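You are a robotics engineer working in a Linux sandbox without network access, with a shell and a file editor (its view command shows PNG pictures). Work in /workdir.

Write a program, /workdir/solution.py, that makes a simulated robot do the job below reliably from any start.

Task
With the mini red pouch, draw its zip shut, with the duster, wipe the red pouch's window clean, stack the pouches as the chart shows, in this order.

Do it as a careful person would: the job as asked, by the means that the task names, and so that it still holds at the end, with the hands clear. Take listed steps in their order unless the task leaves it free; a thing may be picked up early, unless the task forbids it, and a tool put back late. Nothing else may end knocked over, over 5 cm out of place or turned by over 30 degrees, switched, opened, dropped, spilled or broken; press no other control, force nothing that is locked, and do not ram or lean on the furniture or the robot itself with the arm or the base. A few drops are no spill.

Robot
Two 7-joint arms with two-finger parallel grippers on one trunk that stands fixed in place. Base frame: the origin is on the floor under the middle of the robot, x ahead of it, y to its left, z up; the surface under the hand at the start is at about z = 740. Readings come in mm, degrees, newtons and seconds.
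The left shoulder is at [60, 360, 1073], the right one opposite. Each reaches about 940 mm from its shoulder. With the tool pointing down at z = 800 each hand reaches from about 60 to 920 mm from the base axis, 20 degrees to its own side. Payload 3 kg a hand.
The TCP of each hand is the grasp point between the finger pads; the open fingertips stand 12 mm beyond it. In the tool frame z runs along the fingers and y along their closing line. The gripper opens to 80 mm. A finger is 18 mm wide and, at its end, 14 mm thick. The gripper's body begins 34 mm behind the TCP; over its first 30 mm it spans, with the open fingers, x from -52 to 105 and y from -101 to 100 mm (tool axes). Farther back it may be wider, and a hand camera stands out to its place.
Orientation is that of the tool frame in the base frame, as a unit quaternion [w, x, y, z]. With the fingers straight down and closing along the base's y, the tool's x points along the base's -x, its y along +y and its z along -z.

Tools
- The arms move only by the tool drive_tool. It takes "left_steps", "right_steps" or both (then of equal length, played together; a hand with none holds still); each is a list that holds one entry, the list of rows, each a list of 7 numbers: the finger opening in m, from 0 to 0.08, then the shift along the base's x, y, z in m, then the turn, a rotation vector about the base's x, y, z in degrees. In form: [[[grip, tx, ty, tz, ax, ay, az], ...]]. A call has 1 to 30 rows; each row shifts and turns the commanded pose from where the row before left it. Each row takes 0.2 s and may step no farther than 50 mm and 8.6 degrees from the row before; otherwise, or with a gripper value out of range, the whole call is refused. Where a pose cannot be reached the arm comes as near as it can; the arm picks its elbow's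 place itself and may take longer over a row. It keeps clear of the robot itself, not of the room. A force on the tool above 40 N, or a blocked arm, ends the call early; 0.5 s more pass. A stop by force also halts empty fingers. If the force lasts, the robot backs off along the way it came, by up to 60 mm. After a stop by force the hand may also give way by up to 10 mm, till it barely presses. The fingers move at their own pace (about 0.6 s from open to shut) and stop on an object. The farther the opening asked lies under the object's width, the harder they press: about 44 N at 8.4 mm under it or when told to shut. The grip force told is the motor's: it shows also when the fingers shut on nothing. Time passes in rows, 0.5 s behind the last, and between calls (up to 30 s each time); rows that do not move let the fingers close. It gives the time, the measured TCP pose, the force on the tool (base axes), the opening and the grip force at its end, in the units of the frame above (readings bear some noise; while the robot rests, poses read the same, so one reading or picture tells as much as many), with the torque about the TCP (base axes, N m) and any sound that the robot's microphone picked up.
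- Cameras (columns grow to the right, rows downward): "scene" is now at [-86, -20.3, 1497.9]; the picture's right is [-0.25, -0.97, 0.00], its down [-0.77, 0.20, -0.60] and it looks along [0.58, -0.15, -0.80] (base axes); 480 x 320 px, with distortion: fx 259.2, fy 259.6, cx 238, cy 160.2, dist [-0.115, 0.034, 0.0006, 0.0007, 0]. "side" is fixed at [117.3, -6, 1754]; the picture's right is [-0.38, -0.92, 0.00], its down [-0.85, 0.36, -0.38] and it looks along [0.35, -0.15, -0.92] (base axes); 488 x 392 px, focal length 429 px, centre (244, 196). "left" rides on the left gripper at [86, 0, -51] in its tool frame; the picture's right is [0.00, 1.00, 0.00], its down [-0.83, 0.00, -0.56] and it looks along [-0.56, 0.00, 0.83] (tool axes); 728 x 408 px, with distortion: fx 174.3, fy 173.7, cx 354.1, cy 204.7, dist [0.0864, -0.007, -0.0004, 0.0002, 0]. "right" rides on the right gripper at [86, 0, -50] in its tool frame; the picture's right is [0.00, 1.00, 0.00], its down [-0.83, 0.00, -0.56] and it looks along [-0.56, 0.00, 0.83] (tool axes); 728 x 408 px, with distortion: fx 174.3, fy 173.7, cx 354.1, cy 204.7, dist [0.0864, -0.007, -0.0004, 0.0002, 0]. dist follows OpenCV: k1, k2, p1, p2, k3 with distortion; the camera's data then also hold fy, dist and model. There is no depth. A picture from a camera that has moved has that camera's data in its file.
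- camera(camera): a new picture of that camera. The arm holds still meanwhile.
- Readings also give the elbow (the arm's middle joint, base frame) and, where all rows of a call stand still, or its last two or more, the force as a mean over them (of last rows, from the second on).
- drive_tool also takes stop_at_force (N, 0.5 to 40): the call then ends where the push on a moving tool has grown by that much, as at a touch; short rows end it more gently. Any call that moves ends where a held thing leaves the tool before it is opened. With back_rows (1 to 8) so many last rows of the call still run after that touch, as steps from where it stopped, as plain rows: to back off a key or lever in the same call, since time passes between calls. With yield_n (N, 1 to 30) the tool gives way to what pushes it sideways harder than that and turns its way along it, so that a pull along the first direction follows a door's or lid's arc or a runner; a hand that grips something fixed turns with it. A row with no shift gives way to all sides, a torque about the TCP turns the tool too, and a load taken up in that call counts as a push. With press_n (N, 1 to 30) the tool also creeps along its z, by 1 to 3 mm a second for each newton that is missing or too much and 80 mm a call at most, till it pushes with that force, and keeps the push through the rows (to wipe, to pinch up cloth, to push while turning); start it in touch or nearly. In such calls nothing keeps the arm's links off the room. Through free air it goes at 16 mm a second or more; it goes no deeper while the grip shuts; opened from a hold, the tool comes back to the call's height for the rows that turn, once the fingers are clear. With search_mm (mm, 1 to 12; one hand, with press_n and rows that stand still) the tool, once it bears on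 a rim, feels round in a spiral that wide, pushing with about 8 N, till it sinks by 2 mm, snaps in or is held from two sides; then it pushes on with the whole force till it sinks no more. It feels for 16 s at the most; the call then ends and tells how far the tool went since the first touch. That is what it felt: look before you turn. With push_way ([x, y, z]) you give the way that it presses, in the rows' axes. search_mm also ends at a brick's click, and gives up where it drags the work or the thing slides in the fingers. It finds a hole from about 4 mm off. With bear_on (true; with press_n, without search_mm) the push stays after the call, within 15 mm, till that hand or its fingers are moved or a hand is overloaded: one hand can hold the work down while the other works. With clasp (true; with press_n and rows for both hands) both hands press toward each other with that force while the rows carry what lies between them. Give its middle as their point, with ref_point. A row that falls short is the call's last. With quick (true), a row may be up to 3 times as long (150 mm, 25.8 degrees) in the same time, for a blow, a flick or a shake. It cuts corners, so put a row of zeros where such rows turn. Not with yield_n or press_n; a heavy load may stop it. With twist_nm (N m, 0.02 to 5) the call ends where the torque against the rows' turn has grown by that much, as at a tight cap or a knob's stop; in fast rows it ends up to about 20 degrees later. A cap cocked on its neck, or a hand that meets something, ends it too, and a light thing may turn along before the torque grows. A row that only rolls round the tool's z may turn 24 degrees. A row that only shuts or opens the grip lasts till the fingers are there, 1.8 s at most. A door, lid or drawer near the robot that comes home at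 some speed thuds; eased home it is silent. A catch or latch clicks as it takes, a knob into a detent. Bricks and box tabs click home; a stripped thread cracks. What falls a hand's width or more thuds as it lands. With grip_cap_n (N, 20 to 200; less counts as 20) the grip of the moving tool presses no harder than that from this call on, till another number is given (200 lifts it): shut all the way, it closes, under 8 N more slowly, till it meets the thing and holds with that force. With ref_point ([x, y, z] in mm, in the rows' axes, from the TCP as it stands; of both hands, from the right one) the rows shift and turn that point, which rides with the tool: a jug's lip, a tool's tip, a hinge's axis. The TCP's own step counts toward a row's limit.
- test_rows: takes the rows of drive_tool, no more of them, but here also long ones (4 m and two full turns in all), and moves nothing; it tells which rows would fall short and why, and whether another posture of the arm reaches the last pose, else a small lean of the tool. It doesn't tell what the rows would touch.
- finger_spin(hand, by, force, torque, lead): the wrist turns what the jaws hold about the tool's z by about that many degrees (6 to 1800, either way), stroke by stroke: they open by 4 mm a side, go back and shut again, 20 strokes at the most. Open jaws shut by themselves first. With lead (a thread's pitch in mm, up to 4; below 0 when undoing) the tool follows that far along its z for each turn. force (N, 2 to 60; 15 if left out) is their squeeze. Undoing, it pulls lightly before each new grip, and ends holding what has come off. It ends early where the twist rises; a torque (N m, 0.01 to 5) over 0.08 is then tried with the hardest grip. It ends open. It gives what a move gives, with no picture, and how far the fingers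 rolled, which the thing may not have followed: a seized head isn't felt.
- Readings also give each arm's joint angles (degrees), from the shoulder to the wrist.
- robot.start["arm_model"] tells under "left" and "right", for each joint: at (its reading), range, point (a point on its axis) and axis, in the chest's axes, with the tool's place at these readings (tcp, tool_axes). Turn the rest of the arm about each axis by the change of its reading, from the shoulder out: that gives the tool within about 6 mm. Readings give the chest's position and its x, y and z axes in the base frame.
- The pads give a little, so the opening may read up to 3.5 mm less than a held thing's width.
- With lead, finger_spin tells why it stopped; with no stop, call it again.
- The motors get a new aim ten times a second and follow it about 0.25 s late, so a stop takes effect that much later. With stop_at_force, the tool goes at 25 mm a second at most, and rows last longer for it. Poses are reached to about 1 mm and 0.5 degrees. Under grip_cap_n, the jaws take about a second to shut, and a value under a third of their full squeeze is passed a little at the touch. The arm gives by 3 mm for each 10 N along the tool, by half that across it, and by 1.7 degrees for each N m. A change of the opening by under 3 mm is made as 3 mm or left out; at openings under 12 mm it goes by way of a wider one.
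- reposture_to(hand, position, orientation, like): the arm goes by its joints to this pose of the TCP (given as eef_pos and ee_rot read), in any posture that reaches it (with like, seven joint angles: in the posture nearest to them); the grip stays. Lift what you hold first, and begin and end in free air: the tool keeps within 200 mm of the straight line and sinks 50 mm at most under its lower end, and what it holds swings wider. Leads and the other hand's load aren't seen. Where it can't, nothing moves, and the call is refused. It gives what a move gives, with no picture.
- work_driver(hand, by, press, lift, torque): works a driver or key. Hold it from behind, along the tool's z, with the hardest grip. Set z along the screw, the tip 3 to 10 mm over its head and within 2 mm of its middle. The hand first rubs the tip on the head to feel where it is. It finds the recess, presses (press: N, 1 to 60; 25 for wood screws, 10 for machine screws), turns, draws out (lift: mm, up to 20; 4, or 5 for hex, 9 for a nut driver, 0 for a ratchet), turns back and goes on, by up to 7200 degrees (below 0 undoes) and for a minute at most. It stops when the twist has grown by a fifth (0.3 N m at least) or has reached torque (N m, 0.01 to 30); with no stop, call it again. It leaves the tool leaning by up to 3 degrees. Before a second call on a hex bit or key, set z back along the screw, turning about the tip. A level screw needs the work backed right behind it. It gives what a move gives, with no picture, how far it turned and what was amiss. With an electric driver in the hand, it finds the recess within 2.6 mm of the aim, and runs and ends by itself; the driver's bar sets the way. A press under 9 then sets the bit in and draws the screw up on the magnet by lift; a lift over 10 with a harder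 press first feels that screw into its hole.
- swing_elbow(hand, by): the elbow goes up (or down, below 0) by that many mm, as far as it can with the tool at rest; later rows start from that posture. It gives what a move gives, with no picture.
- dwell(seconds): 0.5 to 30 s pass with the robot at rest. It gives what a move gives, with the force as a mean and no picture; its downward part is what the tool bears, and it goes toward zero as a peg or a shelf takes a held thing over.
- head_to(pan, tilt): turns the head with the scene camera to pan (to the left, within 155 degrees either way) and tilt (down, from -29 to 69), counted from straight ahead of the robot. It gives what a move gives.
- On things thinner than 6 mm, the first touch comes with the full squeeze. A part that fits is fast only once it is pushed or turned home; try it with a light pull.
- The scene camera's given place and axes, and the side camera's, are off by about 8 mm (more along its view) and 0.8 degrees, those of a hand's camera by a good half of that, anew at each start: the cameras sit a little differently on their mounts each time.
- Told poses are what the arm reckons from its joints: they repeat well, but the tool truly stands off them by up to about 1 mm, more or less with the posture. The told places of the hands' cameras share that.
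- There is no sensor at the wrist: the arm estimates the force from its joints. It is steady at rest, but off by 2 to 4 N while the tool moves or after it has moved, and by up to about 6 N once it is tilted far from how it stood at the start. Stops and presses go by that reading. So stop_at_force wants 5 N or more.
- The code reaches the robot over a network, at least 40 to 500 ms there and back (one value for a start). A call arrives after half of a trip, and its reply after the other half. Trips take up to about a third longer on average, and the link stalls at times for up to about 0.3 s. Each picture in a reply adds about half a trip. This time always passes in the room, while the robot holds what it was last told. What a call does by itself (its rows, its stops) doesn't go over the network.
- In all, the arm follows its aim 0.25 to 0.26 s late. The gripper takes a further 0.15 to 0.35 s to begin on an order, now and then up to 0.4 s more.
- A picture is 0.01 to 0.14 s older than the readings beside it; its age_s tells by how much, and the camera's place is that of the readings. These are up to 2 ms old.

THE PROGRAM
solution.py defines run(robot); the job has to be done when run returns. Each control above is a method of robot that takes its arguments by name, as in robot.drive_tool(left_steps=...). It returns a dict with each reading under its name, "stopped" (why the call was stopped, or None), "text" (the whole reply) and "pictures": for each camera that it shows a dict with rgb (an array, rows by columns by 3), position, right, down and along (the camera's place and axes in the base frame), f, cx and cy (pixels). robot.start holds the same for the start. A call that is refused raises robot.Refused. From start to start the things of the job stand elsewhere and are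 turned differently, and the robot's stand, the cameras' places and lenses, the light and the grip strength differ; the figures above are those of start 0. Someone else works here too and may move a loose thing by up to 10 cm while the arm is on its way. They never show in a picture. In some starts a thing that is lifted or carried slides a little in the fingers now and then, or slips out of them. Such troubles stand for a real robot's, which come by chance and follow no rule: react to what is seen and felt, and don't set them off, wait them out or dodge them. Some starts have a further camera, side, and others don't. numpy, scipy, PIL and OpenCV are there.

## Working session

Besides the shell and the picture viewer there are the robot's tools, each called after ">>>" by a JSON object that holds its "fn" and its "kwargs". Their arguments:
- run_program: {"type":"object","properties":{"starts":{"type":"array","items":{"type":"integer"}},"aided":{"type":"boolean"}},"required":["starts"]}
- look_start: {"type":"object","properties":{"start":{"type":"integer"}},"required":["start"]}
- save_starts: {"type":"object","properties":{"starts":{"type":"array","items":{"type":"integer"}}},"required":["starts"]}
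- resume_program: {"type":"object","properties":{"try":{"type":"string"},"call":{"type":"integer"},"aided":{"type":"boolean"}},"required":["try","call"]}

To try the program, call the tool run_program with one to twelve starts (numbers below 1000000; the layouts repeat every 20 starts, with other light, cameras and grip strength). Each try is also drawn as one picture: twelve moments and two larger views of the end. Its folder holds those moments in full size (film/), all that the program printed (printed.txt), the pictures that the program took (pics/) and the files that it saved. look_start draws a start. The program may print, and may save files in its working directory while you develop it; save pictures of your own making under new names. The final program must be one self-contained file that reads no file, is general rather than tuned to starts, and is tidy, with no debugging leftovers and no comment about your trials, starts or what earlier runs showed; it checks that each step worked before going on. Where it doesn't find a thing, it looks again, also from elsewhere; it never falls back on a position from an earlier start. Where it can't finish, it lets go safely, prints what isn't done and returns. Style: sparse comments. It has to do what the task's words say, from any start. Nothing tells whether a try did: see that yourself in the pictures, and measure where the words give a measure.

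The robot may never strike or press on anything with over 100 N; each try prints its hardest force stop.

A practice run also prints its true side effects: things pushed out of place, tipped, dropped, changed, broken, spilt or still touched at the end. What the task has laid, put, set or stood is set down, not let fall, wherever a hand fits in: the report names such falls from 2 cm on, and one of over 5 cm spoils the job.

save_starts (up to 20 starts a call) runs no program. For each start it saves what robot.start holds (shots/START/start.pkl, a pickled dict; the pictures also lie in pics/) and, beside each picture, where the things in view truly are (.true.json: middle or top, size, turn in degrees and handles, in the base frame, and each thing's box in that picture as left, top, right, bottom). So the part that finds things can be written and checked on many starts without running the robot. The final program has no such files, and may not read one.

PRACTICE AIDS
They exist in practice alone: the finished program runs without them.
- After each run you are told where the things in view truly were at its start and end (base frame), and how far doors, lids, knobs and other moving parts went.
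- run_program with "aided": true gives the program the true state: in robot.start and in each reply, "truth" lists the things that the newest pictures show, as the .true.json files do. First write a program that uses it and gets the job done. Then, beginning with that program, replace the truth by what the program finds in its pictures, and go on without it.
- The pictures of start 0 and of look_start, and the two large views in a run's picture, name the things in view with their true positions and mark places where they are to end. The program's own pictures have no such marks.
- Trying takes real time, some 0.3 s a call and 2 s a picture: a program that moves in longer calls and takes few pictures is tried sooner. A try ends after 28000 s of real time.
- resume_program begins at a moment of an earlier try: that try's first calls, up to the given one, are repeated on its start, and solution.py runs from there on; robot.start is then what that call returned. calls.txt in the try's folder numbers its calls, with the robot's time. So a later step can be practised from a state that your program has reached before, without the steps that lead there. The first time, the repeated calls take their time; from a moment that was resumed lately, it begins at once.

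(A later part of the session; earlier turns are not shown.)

>>> {"fn": "run_program", "kwargs": {"starts": [93,94,95,96,97,98,99,100,101,102,103,104]}}

```text
start 93: the program ran to its end; ended at 515 s after 254 calls; force stops 0; side effects: none; picture: runs/058_start93/film.png
truly, at the start (base frame, mm): mini red pouch middle [467.0, -142.0, 768.0]; duster middle [470.0, -370.0, 751.0], its own corners [[519.0, -422.0, 750.0], [520.0, -317.0, 750.0], [421.0, -318.0, 750.0], [420.0, -422.0, 750.0]], 100% lying open; packing card middle [625.0, -393.0, 804.0], turned 0.0 degrees; packing card middle [625.0, -429.0, 804.0], turned 0.0 degrees; packing card middle [625.0, -465.0, 804.0], turned 0.0 degrees; packing card middle [625.0, -501.0, 804.0], turned 0.0 degrees; mini blue pouch middle [480.0, 128.0, 761.0]; mini blue pouch middle [645.0, 153.0, 761.0]; mini blue pouch middle [645.0, -34.0, 761.0]; white stacking plate middle [640.0, -245.0, 753.0], turned -90.0 degrees; pouch batch board middle [555.0, -140.0, 755.0], turned -90.0 degrees
truly, at the end (base frame, mm): mini red pouch middle [636.0, -240.0, 854.0]; duster middle [485.0, -375.0, 757.0], its own corners [[526.0, -381.0, 750.0], [532.0, -349.0, 757.0], [467.0, -337.0, 765.0], [456.0, -398.0, 750.0]], 47% lying open; packing card middle [639.0, -244.0, 833.0], turned 90.0 degrees; packing card middle [643.0, -238.0, 783.0], turned 90.0 degrees; packing card middle [642.0, -242.0, 758.0], turned 90.0 degrees; packing card middle [639.0, -238.0, 808.0], turned 90.0 degrees; mini blue pouch middle [639.0, -242.0, 821.0]; mini blue pouch middle [644.0, -248.0, 796.0]; mini blue pouch middle [645.0, -247.0, 771.0]; white stacking plate middle [643.0, -244.0, 753.0], turned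 -90.0 degrees; door lever middle [822.0, 512.0, 1021.0], turned to -0.0 degrees (shut 0.0, open 40.0)
truly, parts that move: door lever turns from 0 (shut) to 40 (open) degrees: -0 at the start, -0 to -0 on the way, -0 at the end

start 94: the program ran to its end; ended at 509 s after 252 calls; force stops 0; side effects: none; picture: runs/058_start94/film.png
truly, at the start (base frame, mm): mini red pouch middle [417.0, -142.0, 768.0]; duster middle [420.0, -370.0, 751.0], its own corners [[469.0, -422.0, 750.0], [470.0, -317.0, 750.0], [371.0, -318.0, 750.0], [370.0, -422.0, 750.0]], 100% lying open; packing card middle [575.0, -394.0, 804.0], turned 0.0 degrees; packing card middle [575.0, -430.0, 804.0], turned 0.0 degrees; packing card middle [575.0, -466.0, 804.0], turned 0.0 degrees; packing card middle [575.0, -502.0, 804.0], turned 0.0 degrees; mini blue pouch middle [430.0, 128.0, 761.0]; mini blue pouch middle [595.0, 153.0, 761.0]; mini blue pouch middle [595.0, -34.0, 761.0]; white stacking plate middle [590.0, -245.0, 753.0], turned -90.0 degrees; pouch batch board middle [505.0, -140.0, 755.0], turned -90.0 degrees
truly, at the end (base frame, mm): mini red pouch middle [584.0, -241.0, 854.0]; duster middle [428.0, -357.0, 756.0], its own corners [[481.0, -363.0, 750.0], [465.0, -323.0, 750.0], [409.0, -330.0, 761.0], [397.0, -414.0, 750.0]], 60% lying open; packing card middle [587.0, -243.0, 833.0], turned 90.0 degrees; packing card middle [589.0, -242.0, 808.0], turned 90.0 degrees; packing card middle [590.0, -240.0, 783.0], turned 90.0 degrees; packing card middle [588.0, -241.0, 758.0], turned 90.0 degrees; mini blue pouch middle [586.0, -244.0, 821.0]; mini blue pouch middle [589.0, -244.0, 796.0]; mini blue pouch middle [592.0, -243.0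, 771.0]; white stacking plate middle [591.0, -245.0, 753.0], turned -90.0 degrees; door lever middle [772.0, 512.0, 1021.0], turned to -0.0 degrees (shut 0.0, open 40.0); door middle [772.0, 800.0, 999.0], turned to 0.0 degrees (shut 0.0, open 100.0)
truly, parts that move: door lever turns from 0 (shut) to 40 (open) degrees: -0 at the start, -0 to -0 on the way, -0 at the end; door turns from 0 (shut) to 100 (open) degrees: 0 at the start, 0 to 0 on the way, 0 at the end

start 95: the program ran to its end; ended at 551 s after 273 calls; force stops 0; side effects: none; picture: runs/058_start95/film.png
truly, at the start (base frame, mm): mini red pouch middle [417.0, -42.0, 768.0]; duster middle [420.0, -270.0, 751.0], its own corners [[469.0, -322.0, 750.0], [470.0, -217.0, 750.0], [371.0, -218.0, 750.0], [370.0, -322.0, 750.0]], 100% lying open; packing card middle [575.0, -294.0, 804.0], turned 0.0 degrees; packing card middle [575.0, -330.0, 804.0], turned 0.0 degrees; packing card middle [575.0, -366.0, 804.0], turned 0.0 degrees; packing card middle [575.0, -402.0, 804.0], turned 0.0 degrees; mini blue pouch middle [430.0, 228.0, 761.0]; mini blue pouch middle [595.0, 253.0, 761.0]; mini blue pouch middle [595.0, 66.0, 761.0]; white stacking plate middle [590.0, -145.0, 753.0], turned -90.0 degrees; pouch batch board middle [505.0, -40.0, 755.0], turned -90.0 degrees
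truly, at the end (base frame, mm): mini red pouch middle [588.0, -143.0, 855.0]; duster middle [425.0, -289.0, 755.0], its own corners [[478.0, -278.0, 752.0], [471.0, -293.0, 750.0], [395.0, -277.0, 751.0], [417.0, -299.0, 750.0]], 46% lying open; packing card middle [595.0, -141.0, 808.0], turned 89.0 degrees; packing card middle [594.0, -142.0, 783.0], turned 90.0 degrees; packing card middle [588.0, -141.0, 758.0], turned 90.0 degrees; packing card middle [594.0, -142.0, 836.0], turned 90.0 degrees; mini blue pouch middle [600.0, -142.0, 824.0]; mini blue pouch middle [595.0, -152.0, 796.0]; mini blue pouch middle [595.0, -144.0, 771.0]; white stacking plate middle [591.0, -145.0, 753.0], turned -90.0 degrees; door lever middle [772.0, 612.0, 1021.0], turned to -0.0 degrees (shut 0.0, open 40.0)
truly, parts that move: door lever turns from 0 (shut) to 40 (open) degrees: -0 at the start, -0 to -0 on the way, -0 at the end

start 96: the program ran to its end; ended at 572 s after 267 calls; force stops 0; side effects: none; picture: runs/058_start96/film.png
truly, at the start (base frame, mm): mini red pouch middle [517.0, -42.0, 768.0]; duster middle [520.0, -270.0, 751.0], its own corners [[569.0, -322.0, 750.0], [570.0, -218.0, 750.0], [471.0, -218.0, 750.0], [470.0, -322.0, 750.0]], 100% lying open; packing card middle [675.0, -294.0, 804.0], turned 0.0 degrees; packing card middle [675.0, -330.0, 804.0], turned 0.0 degrees; packing card middle [675.0, -366.0, 804.0], turned 0.0 degrees; packing card middle [675.0, -402.0, 804.0], turned 0.0 degrees; mini blue pouch middle [530.0, 228.0, 761.0]; mini blue pouch middle [695.0, 253.0, 761.0]; mini blue pouch middle [695.0, 66.0, 761.0]; white stacking plate middle [690.0, -145.0, 753.0], turned -90.0 degrees;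 pouch batch board middle [605.0, -40.0, 755.0], turned -90.0 degrees
truly, at the end (base frame, mm): mini red pouch middle [684.0, -142.0, 854.0]; duster middle [526.0, -276.0, 756.0], its own corners [[578.0, -314.0, 751.0], [570.0, -232.0, 751.0], [475.0, -235.0, 754.0], [492.0, -307.0, 757.0]], 79% lying open; packing card middle [689.0, -143.0, 833.0], turned 90.0 degrees; packing card middle [690.0, -139.0, 783.0], turned 90.0 degrees; packing card middle [690.0, -141.0, 758.0], turned 90.0 degrees; packing card middle [693.0, -142.0, 808.0], turned 89.0 degrees; mini blue pouch middle [688.0, -143.0, 821.0]; mini blue pouch middle [692.0, -146.0, 797.0]; mini blue pouch middle [692.0, -146.0, 771.0]; white stacking plate middle [690.0, -145.0, 753.0], turned -90.0 degrees
truly, parts that move: door lever turns from 0 (shut) to 40 (open) degrees: -0 at the start, -0 to -0 on the way, -0 at the end

start 97: the program ran to its end; ended at 573 s after 262 calls; force stops 0; side effects: none; picture: runs/058_start97/film.png
truly, at the start (base frame, mm): mini red pouch middle [417.0, -42.0, 768.0]; duster middle [420.0, -270.0, 751.0], its own corners [[469.0, -322.0, 750.0], [470.0, -217.0, 750.0], [371.0, -218.0, 750.0], [370.0, -322.0, 750.0]], 100% lying open; packing card middle [575.0, -294.0, 804.0], turned 0.0 degrees; packing card middle [575.0, -330.0, 804.0], turned 0.0 degrees; packing card middle [575.0, -366.0, 804.0], turned 0.0 degrees; packing card middle [575.0, -402.0, 804.0], turned 0.0 degrees; mini blue pouch middle [430.0, 228.0, 761.0]; mini blue pouch middle [595.0, 253.0, 761.0]; mini blue pouch middle [595.0, 66.0, 761.0]; white stacking plate middle [590.0, -145.0, 753.0], turned -90.0 degrees; pouch batch board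 middle [505.0, -40.0, 755.0], turned -90.0 degrees
truly, at the end (base frame, mm): mini red pouch middle [587.0, -143.0, 853.0]; duster middle [432.0, -271.0, 755.0], its own corners [[471.0, -328.0, 752.0], [479.0, -223.0, 751.0], [403.0, -225.0, 772.0], [409.0, -281.0, 751.0]], 80% lying open; packing card middle [590.0, -142.0, 833.0], turned 90.0 degrees; packing card middle [593.0, -141.0, 783.0], turned 89.0 degrees; packing card middle [592.0, -143.0, 758.0], turned 90.0 degrees; packing card middle [593.0, -139.0, 807.0], turned 89.0 degrees; mini blue pouch middle [590.0, -142.0, 821.0]; mini blue pouch middle [594.0, -145.0, 796.0]; mini blue pouch middle [595.0, -144.0, 771.0]; white stacking plate middle [590.0, -145.0, 753.0], turned -90.0 degrees; door lever middle [772.0, 612.0, 1021.0], turned to -0.0 degrees (shut 0.0, open 40.0)
truly, parts that move: door lever turns from 0 (shut) to 40 (open) degrees: -0 at the start, -0 to -0 on the way, -0 at the end

start 98: the program ran to its end; ended at 622 s after 275 calls; force stops 0; side effects: none; picture: runs/058_start98/film.png
truly, at the start (base frame, mm): mini red pouch middle [517.0, -42.0, 768.0]; duster middle [520.0, -270.0, 751.0], its own corners [[569.0, -322.0, 750.0], [570.0, -217.0, 750.0], [471.0, -218.0, 750.0], [470.0, -322.0, 750.0]], 100% lying open; packing card middle [675.0, -293.0, 804.0], turned 0.0 degrees; packing card middle [675.0, -329.0, 804.0], turned 0.0 degrees; packing card middle [675.0, -365.0, 804.0], turned 0.0 degrees; packing card middle [675.0, -401.0, 804.0], turned 0.0 degrees; mini blue pouch middle [530.0, 228.0, 761.0]; mini blue pouch middle [695.0, 253.0, 761.0]; mini blue pouch middle [695.0, 66.0, 761.0]; white stacking plate middle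 [690.0, -145.0, 753.0], turned -90.0 degrees; pouch batch board middle [605.0, -40.0, 755.0], turned -90.0 degrees
truly, at the end (base frame, mm): mini red pouch middle [687.0, -143.0, 853.0]; duster middle [528.0, -277.0, 757.0], its own corners [[581.0, -307.0, 750.0], [559.0, -230.0, 750.0], [471.0, -255.0, 752.0], [519.0, -298.0, 750.0]], 66% lying open; packing card middle [691.0, -144.0, 833.0], turned 89.0 degrees; packing card middle [691.0, -141.0, 758.0], turned 90.0 degrees; packing card middle [688.0, -141.0, 808.0], turned 89.0 degrees; packing card middle [690.0, -139.0, 783.0], turned 90.0 degrees; mini blue pouch middle [692.0, -143.0, 821.0]; mini blue pouch middle [692.0, -149.0, 796.0]; mini blue pouch middle [693.0, -144.0, 771.0]; white stacking plate middle [692.0, -145.0, 753.0], turned -90.0 degrees
truly, parts that move: door lever turns from 0 (shut) to 40 (open) degrees: -0 at the start, -0 to -0 on the way, -0 at the end

start 99: the program ran to its end; ended at 586 s after 265 calls; force stops 0; side effects: none; picture: runs/058_start99/film.png
truly, at the start (base frame, mm): mini red pouch middle [517.0, -42.0, 768.0]; duster middle [520.0, -270.0, 751.0], its own corners [[569.0, -322.0, 750.0], [570.0, -217.0, 750.0], [471.0, -218.0, 750.0], [470.0, -322.0, 750.0]], 100% lying open; packing card middle [675.0, -293.0, 804.0], turned 0.0 degrees; packing card middle [675.0, -329.0, 804.0], turned 0.0 degrees; packing card middle [675.0, -365.0, 804.0], turned 0.0 degrees; packing card middle [675.0, -401.0, 804.0], turned 0.0 degrees; mini blue pouch middle [530.0, 228.0, 761.0]; mini blue pouch middle [695.0, 253.0, 761.0]; mini blue pouch middle [695.0, 66.0, 761.0]; white stacking plate middle [690.0, -145.0, 753.0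], turned -90.0 degrees; pouch batch board middle [605.0, -40.0, 755.0], turned -90.0 degrees
truly, at the end (base frame, mm): mini red pouch middle [685.0, -141.0, 855.0]; duster middle [522.0, -263.0, 756.0], its own corners [[561.0, -261.0, 750.0], [559.0, -215.0, 750.0], [480.0, -257.0, 751.0], [494.0, -297.0, 750.0]], 58% lying open; packing card middle [688.0, -141.0, 834.0], turned 90.0 degrees; packing card middle [695.0, -142.0, 784.0], turned 91.0 degrees; packing card middle [692.0, -140.0, 758.0], turned 90.0 degrees; packing card middle [689.0, -135.0, 809.0], turned 85.0 degrees; mini blue pouch middle [687.0, -141.0, 822.0]; mini blue pouch middle [686.0, -144.0, 796.0]; mini blue pouch middle [706.0, -140.0, 772.0]; white stacking plate middle [691.0, -145.0, 753.0], turned -90.0 degrees
truly, parts that move: door lever turns from 0 (shut) to 40 (open) degrees: -0 at the start, -0 to -0 on the way, -0 at the end

start 100: the program ran to its end; ended at 517 s after 253 calls; force stops 0; side effects: none; picture: runs/058_start100/film.png
truly, at the start (base frame, mm): mini red pouch middle [367.0, -142.0, 768.0]; duster middle [370.0, -370.0, 751.0], its own corners [[419.0, -422.0, 750.0], [420.0, -317.0, 750.0], [321.0, -318.0, 750.0], [320.0, -422.0, 750.0]], 100% lying open; packing card middle [525.0, -394.0, 804.0], turned 0.0 degrees; packing card middle [525.0, -430.0, 804.0], turned 0.0 degrees; packing card middle [525.0, -466.0, 804.0], turned 0.0 degrees; packing card middle [525.0, -502.0, 804.0], turned 0.0 degrees; mini blue pouch middle [380.0, 128.0, 761.0]; mini blue pouch middle [545.0, 153.0, 761.0]; mini blue pouch middle [545.0, -34.0, 761.0]; white stacking plate middle [540.0, -245.0, 753.0], turned -90.0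 degrees; pouch batch board middle [455.0, -140.0, 755.0], turned -90.0 degrees
truly, at the end (base frame, mm): mini red pouch middle [537.0, -242.0, 852.0]; duster middle [370.0, -363.0, 755.0], its own corners [[407.0, -418.0, 750.0], [415.0, -314.0, 750.0], [346.0, -334.0, 765.0], [331.0, -378.0, 750.0]], 73% lying open; packing card middle [552.0, -238.0, 831.0], turned 83.0 degrees; packing card middle [540.0, -241.0, 807.0], turned 89.0 degrees; packing card middle [545.0, -242.0, 781.0], turned 90.0 degrees; packing card middle [539.0, -241.0, 758.0], turned 90.0 degrees; mini blue pouch middle [552.0, -240.0, 819.0]; mini blue pouch middle [539.0, -246.0, 794.0]; mini blue pouch middle [546.0, -244.0, 770.0]; white stacking plate middle [540.0, -245.0, 753.0], turned -90.0 degrees; door lever middle [722.0, 512.0, 1021.0], turned to -0.0 degrees (shut 0.0, open 40.0); door middle [722.0, 800.0, 999.0], turned to 0.0 degrees (shut 0.0, open 100.0)
truly, parts that move: door lever turns from 0 (shut) to 40 (open) degrees: -0 at the start, -0 to -0 on the way, -0 at the end; door turns from 0 (shut) to 100 (open) degrees: 0 at the start, 0 to 0 on the way, 0 at the end

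start 101: the program ran to its end; ended at 616 s after 255 calls; force stops 0; side effects: none; picture: runs/058_start101/film.png
truly, at the start (base frame, mm): mini red pouch middle [417.0, -92.0, 768.0]; duster middle [420.0, -320.0, 751.0], its own corners [[469.0, -372.0, 750.0], [470.0, -267.0, 750.0], [371.0, -268.0, 750.0], [370.0, -372.0, 750.0]], 100% lying open; packing card middle [575.0, -344.0, 804.0], turned 0.0 degrees; packing card middle [575.0, -380.0, 804.0], turned 0.0 degrees; packing card middle [575.0, -416.0, 804.0], turned 0.0 degrees; packing card middle [575.0, -452.0, 804.0], turned 0.0 degrees; mini blue pouch middle [430.0, 178.0, 761.0]; mini blue pouch middle [595.0, 203.0, 761.0]; mini blue pouch middle [595.0, 16.0, 761.0]; white stacking plate middle [646.0, -189.0, 753.0], turned 94.0 degrees; pouch batch board middle [505.0, -90.0, 755.0], turned -90.0 degrees
truly, at the end (base frame, mm): mini red pouch middle [638.0, -182.0, 853.0]; duster middle [421.0, -305.0, 757.0], its own corners [[471.0, -337.0, 750.0], [465.0, -273.0, 750.0], [367.0, -275.0, 751.0], [397.0, -314.0, 750.0]], 56% lying open; packing card middle [643.0, -181.0, 833.0], turned 93.0 degrees; packing card middle [649.0, -189.0, 807.0], turned 99.0 degrees; packing card middle [646.0, -187.0, 782.0], turned 94.0 degrees; packing card middle [637.0, -187.0, 758.0], turned 94.0 degrees; mini blue pouch middle [643.0, -188.0, 821.0]; mini blue pouch middle [650.0, -192.0, 795.0]; mini blue pouch middle [647.0, -188.0, 771.0]; white stacking plate middle [646.0, -189.0, 753.0], turned 94.0 degrees; door lever middle [772.0, 562.0, 1021.0], turned to -0.0 degrees (shut 0.0, open 40.0); door middle [772.0, 850.0, 999.0], turned to 0.0 degrees (shut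 0.0, open 100.0)
truly, parts that move: door lever turns from 0 (shut) to 40 (open) degrees: -0 at the start, -0 to -0 on the way, -0 at the end; door turns from 0 (shut) to 100 (open) degrees: 0 at the start, 0 to 0 on the way, 0 at the end

start 102: the program ran to its end; ended at 571 s after 270 calls; force stops 0; side effects: none; picture: runs/058_start102/film.png
truly, at the start (base frame, mm): mini red pouch middle [517.0, -142.0, 768.0]; duster middle [520.0, -370.0, 751.0], its own corners [[569.0, -422.0, 750.0], [570.0, -317.0, 750.0], [471.0, -318.0, 750.0], [470.0, -422.0, 750.0]], 100% lying open; packing card middle [675.0, -393.0, 804.0], turned 0.0 degrees; packing card middle [675.0, -429.0, 804.0], turned 0.0 degrees; packing card middle [675.0, -465.0, 804.0], turned 0.0 degrees; packing card middle [675.0, -501.0, 804.0], turned 0.0 degrees; mini blue pouch middle [530.0, 128.0, 761.0]; mini blue pouch middle [695.0, 153.0, 761.0]; mini blue pouch middle [695.0, -34.0, 761.0]; white stacking plate middle [690.0, -245.0, 753.0], turned -90.0 degrees; pouch batch board middle [605.0, -140.0, 755.0], turned -90.0 degrees
truly, at the end (base frame, mm): mini red pouch middle [685.0, -241.0, 854.0]; duster middle [521.0, -359.0, 755.0], its own corners [[573.0, -396.0, 750.0], [543.0, -302.0, 752.0], [496.0, -326.0, 753.0], [474.0, -402.0, 750.0]], 74% lying open; packing card middle [689.0, -241.0, 833.0], turned 89.0 degrees; packing card middle [692.0, -241.0, 783.0], turned 90.0 degrees; packing card middle [687.0, -243.0, 758.0], turned 90.0 degrees; packing card middle [691.0, -241.0, 808.0], turned 90.0 degrees; mini blue pouch middle [691.0, -244.0, 821.0]; mini blue pouch middle [689.0, -246.0, 796.0]; mini blue pouch middle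 [693.0, -246.0, 771.0]; white stacking plate middle [691.0, -245.0, 753.0], turned -90.0 degrees
truly, parts that move: door lever turns from 0 (shut) to 40 (open) degrees: -0 at the start, -0 to -0 on the way, -0 at the end

start 103: the program ran to its end; ended at 560 s after 247 calls; force stops 0; side effects: none; picture: runs/058_start103/film.png
truly, at the start (base frame, mm): mini red pouch middle [417.0, -192.0, 768.0]; duster middle [420.0, -420.0, 751.0], its own corners [[469.0, -472.0, 750.0], [470.0, -367.0, 750.0], [371.0, -368.0, 750.0], [370.0, -472.0, 750.0]], 100% lying open; packing card middle [575.0, -444.0, 804.0], turned 0.0 degrees; packing card middle [575.0, -480.0, 804.0], turned 0.0 degrees; packing card middle [575.0, -516.0, 804.0], turned 0.0 degrees; packing card middle [575.0, -552.0, 804.0], turned 0.0 degrees; mini blue pouch middle [430.0, 78.0, 761.0]; mini blue pouch middle [595.0, 103.0, 761.0]; mini blue pouch middle [595.0, -84.0, 761.0]; white stacking plate middle [602.0, -316.0, 753.0], turned -164.0 degrees; pouch batch board middle [505.0, -190.0, 755.0], turned -90.0 degrees
truly, at the end (base frame, mm): mini red pouch middle [603.0, -310.0, 854.0]; duster middle [421.0, -428.0, 754.0], its own corners [[476.0, -465.0, 752.0], [444.0, -367.0, 750.0], [359.0, -404.0, 751.0], [418.0, -481.0, 750.0]], 85% lying open; packing card middle [603.0, -313.0, 833.0], turned 16.0 degrees; packing card middle [605.0, -313.0, 783.0], turned 16.0 degrees; packing card middle [604.0, -313.0, 758.0], turned 16.0 degrees; packing card middle [609.0, -313.0, 808.0], turned 15.0 degrees; mini blue pouch middle [603.0, -313.0, 821.0]; mini blue pouch middle [609.0, -311.0, 796.0]; mini blue pouch middle [602.0, -316.0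, 771.0]; white stacking plate middle [602.0, -316.0, 753.0], turned -164.0 degrees; door lever middle [772.0, 462.0, 1021.0], turned to -0.0 degrees (shut 0.0, open 40.0); door middle [772.0, 750.0, 999.0], turned to 0.0 degrees (shut 0.0, open 100.0)
truly, parts that move: door lever turns from 0 (shut) to 40 (open) degrees: -0 at the start, -0 to -0 on the way, -0 at the end; door turns from 0 (shut) to 100 (open) degrees: 0 at the start, 0 to 0 on the way, 0 at the end

start 104: the program ran to its end; ended at 551 s after 266 calls; force stops 0; side effects: none; picture: runs/058_start104/film.png
truly, at the start (base frame, mm): mini red pouch middle [567.0, -92.0, 768.0]; duster middle [570.0, -320.0, 751.0], its own corners [[619.0, -372.0, 750.0], [620.0, -267.0, 750.0], [521.0, -268.0, 750.0], [520.0, -372.0, 750.0]], 100% lying open; packing card middle [725.0, -343.0, 804.0], turned 0.0 degrees; packing card middle [725.0, -379.0, 804.0], turned 0.0 degrees; packing card middle [725.0, -415.0, 804.0], turned 0.0 degrees; packing card middle [725.0, -451.0, 804.0], turned 0.0 degrees; mini blue pouch middle [580.0, 178.0, 761.0]; mini blue pouch middle [745.0, 203.0, 761.0]; mini blue pouch middle [745.0, 16.0, 761.0]; white stacking plate middle [740.0, -195.0, 753.0], turned -90.0 degrees; pouch batch board middle [655.0, -90.0, 755.0], turned -90.0 degrees
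truly, at the end (base frame, mm): mini red pouch middle [737.0, -193.0, 854.0]; duster middle [579.0, -320.0, 756.0], its own corners [[629.0, -338.0, 750.0], [612.0, -272.0, 750.0], [564.0, -313.0, 750.0], [538.0, -373.0, 751.0]], 61% lying open; packing card middle [747.0, -190.0, 833.0], turned 85.0 degrees; packing card middle [743.0, -193.0, 808.0], turned 89.0 degrees; packing card middle [742.0, -192.0, 782.0], turned 90.0 degrees; packing card middle [742.0, -191.0, 758.0], turned 89.0 degrees; mini blue pouch middle [747.0, -192.0, 821.0]; mini blue pouch middle [741.0, -196.0, 796.0]; mini blue pouch middle [745.0, -195.0, 771.0]; white stacking plate middle [741.0, -195.0, 753.0], turned -90.0 degrees
truly, parts that move: door lever turns from 0 (shut) to 40 (open) degrees: -0 at the start, -0 to -0 on the way, -0 at the end
```

```bash
cd /workdir; for d in runs/058_*; do if [ -s $d/printed.txt ]; then echo "== $d"; cut -c1-140 $d/printed.txt; fi; done; cat dev/zz.py; python dev/zz.py 058 93 94 95 96 97 98 99 100 101 102 103 104
```

```text
# zz.py RUN starts: the last two low close-ups of the slider in each start
import sys,glob,json,cv2,numpy as np
run=sys.argv[1]; I=[]
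for s in sys.argv[2:]:
    F=[f for f in sorted(glob.glob(f'/workdir/runs/{run}_start{s}/pics/*_right.json')) if json.load(open(f))['position'][2]<840]
    print(s,[f.split('/')[-1][:3] for f in F])
    for f in F[-2:]:
        im=cv2.imread(f[:-4]+'png')[60:260,225:485]; im=cv2.resize(np.clip(im*1.4,0,255).astype(np.uint8),None,fx=1.4,fy=1.4,interpolation=cv2.INTER_CUBIC); cv2.putText(im,s,(3,14),0,0.5,(0,255,255),1); I.append(im)
while len(I)%4: I.append(I[0]*0)
cv2.imwrite('/workdir/tmp/m1.png',np.vstack([np.hstack(I[i:i+4]) for i in range(0,len(I),4)]))
93 ['063', '066']
94 ['063', '066']
95 ['064', '067']
96 ['065', '068']
97 ['063', '066']
98 ['066', '068']
99 ['065', '068']
100 ['064', '066']
101 ['068', '071']
102 ['064', '067']
103 ['067', '069']
104 ['063', '066']
```

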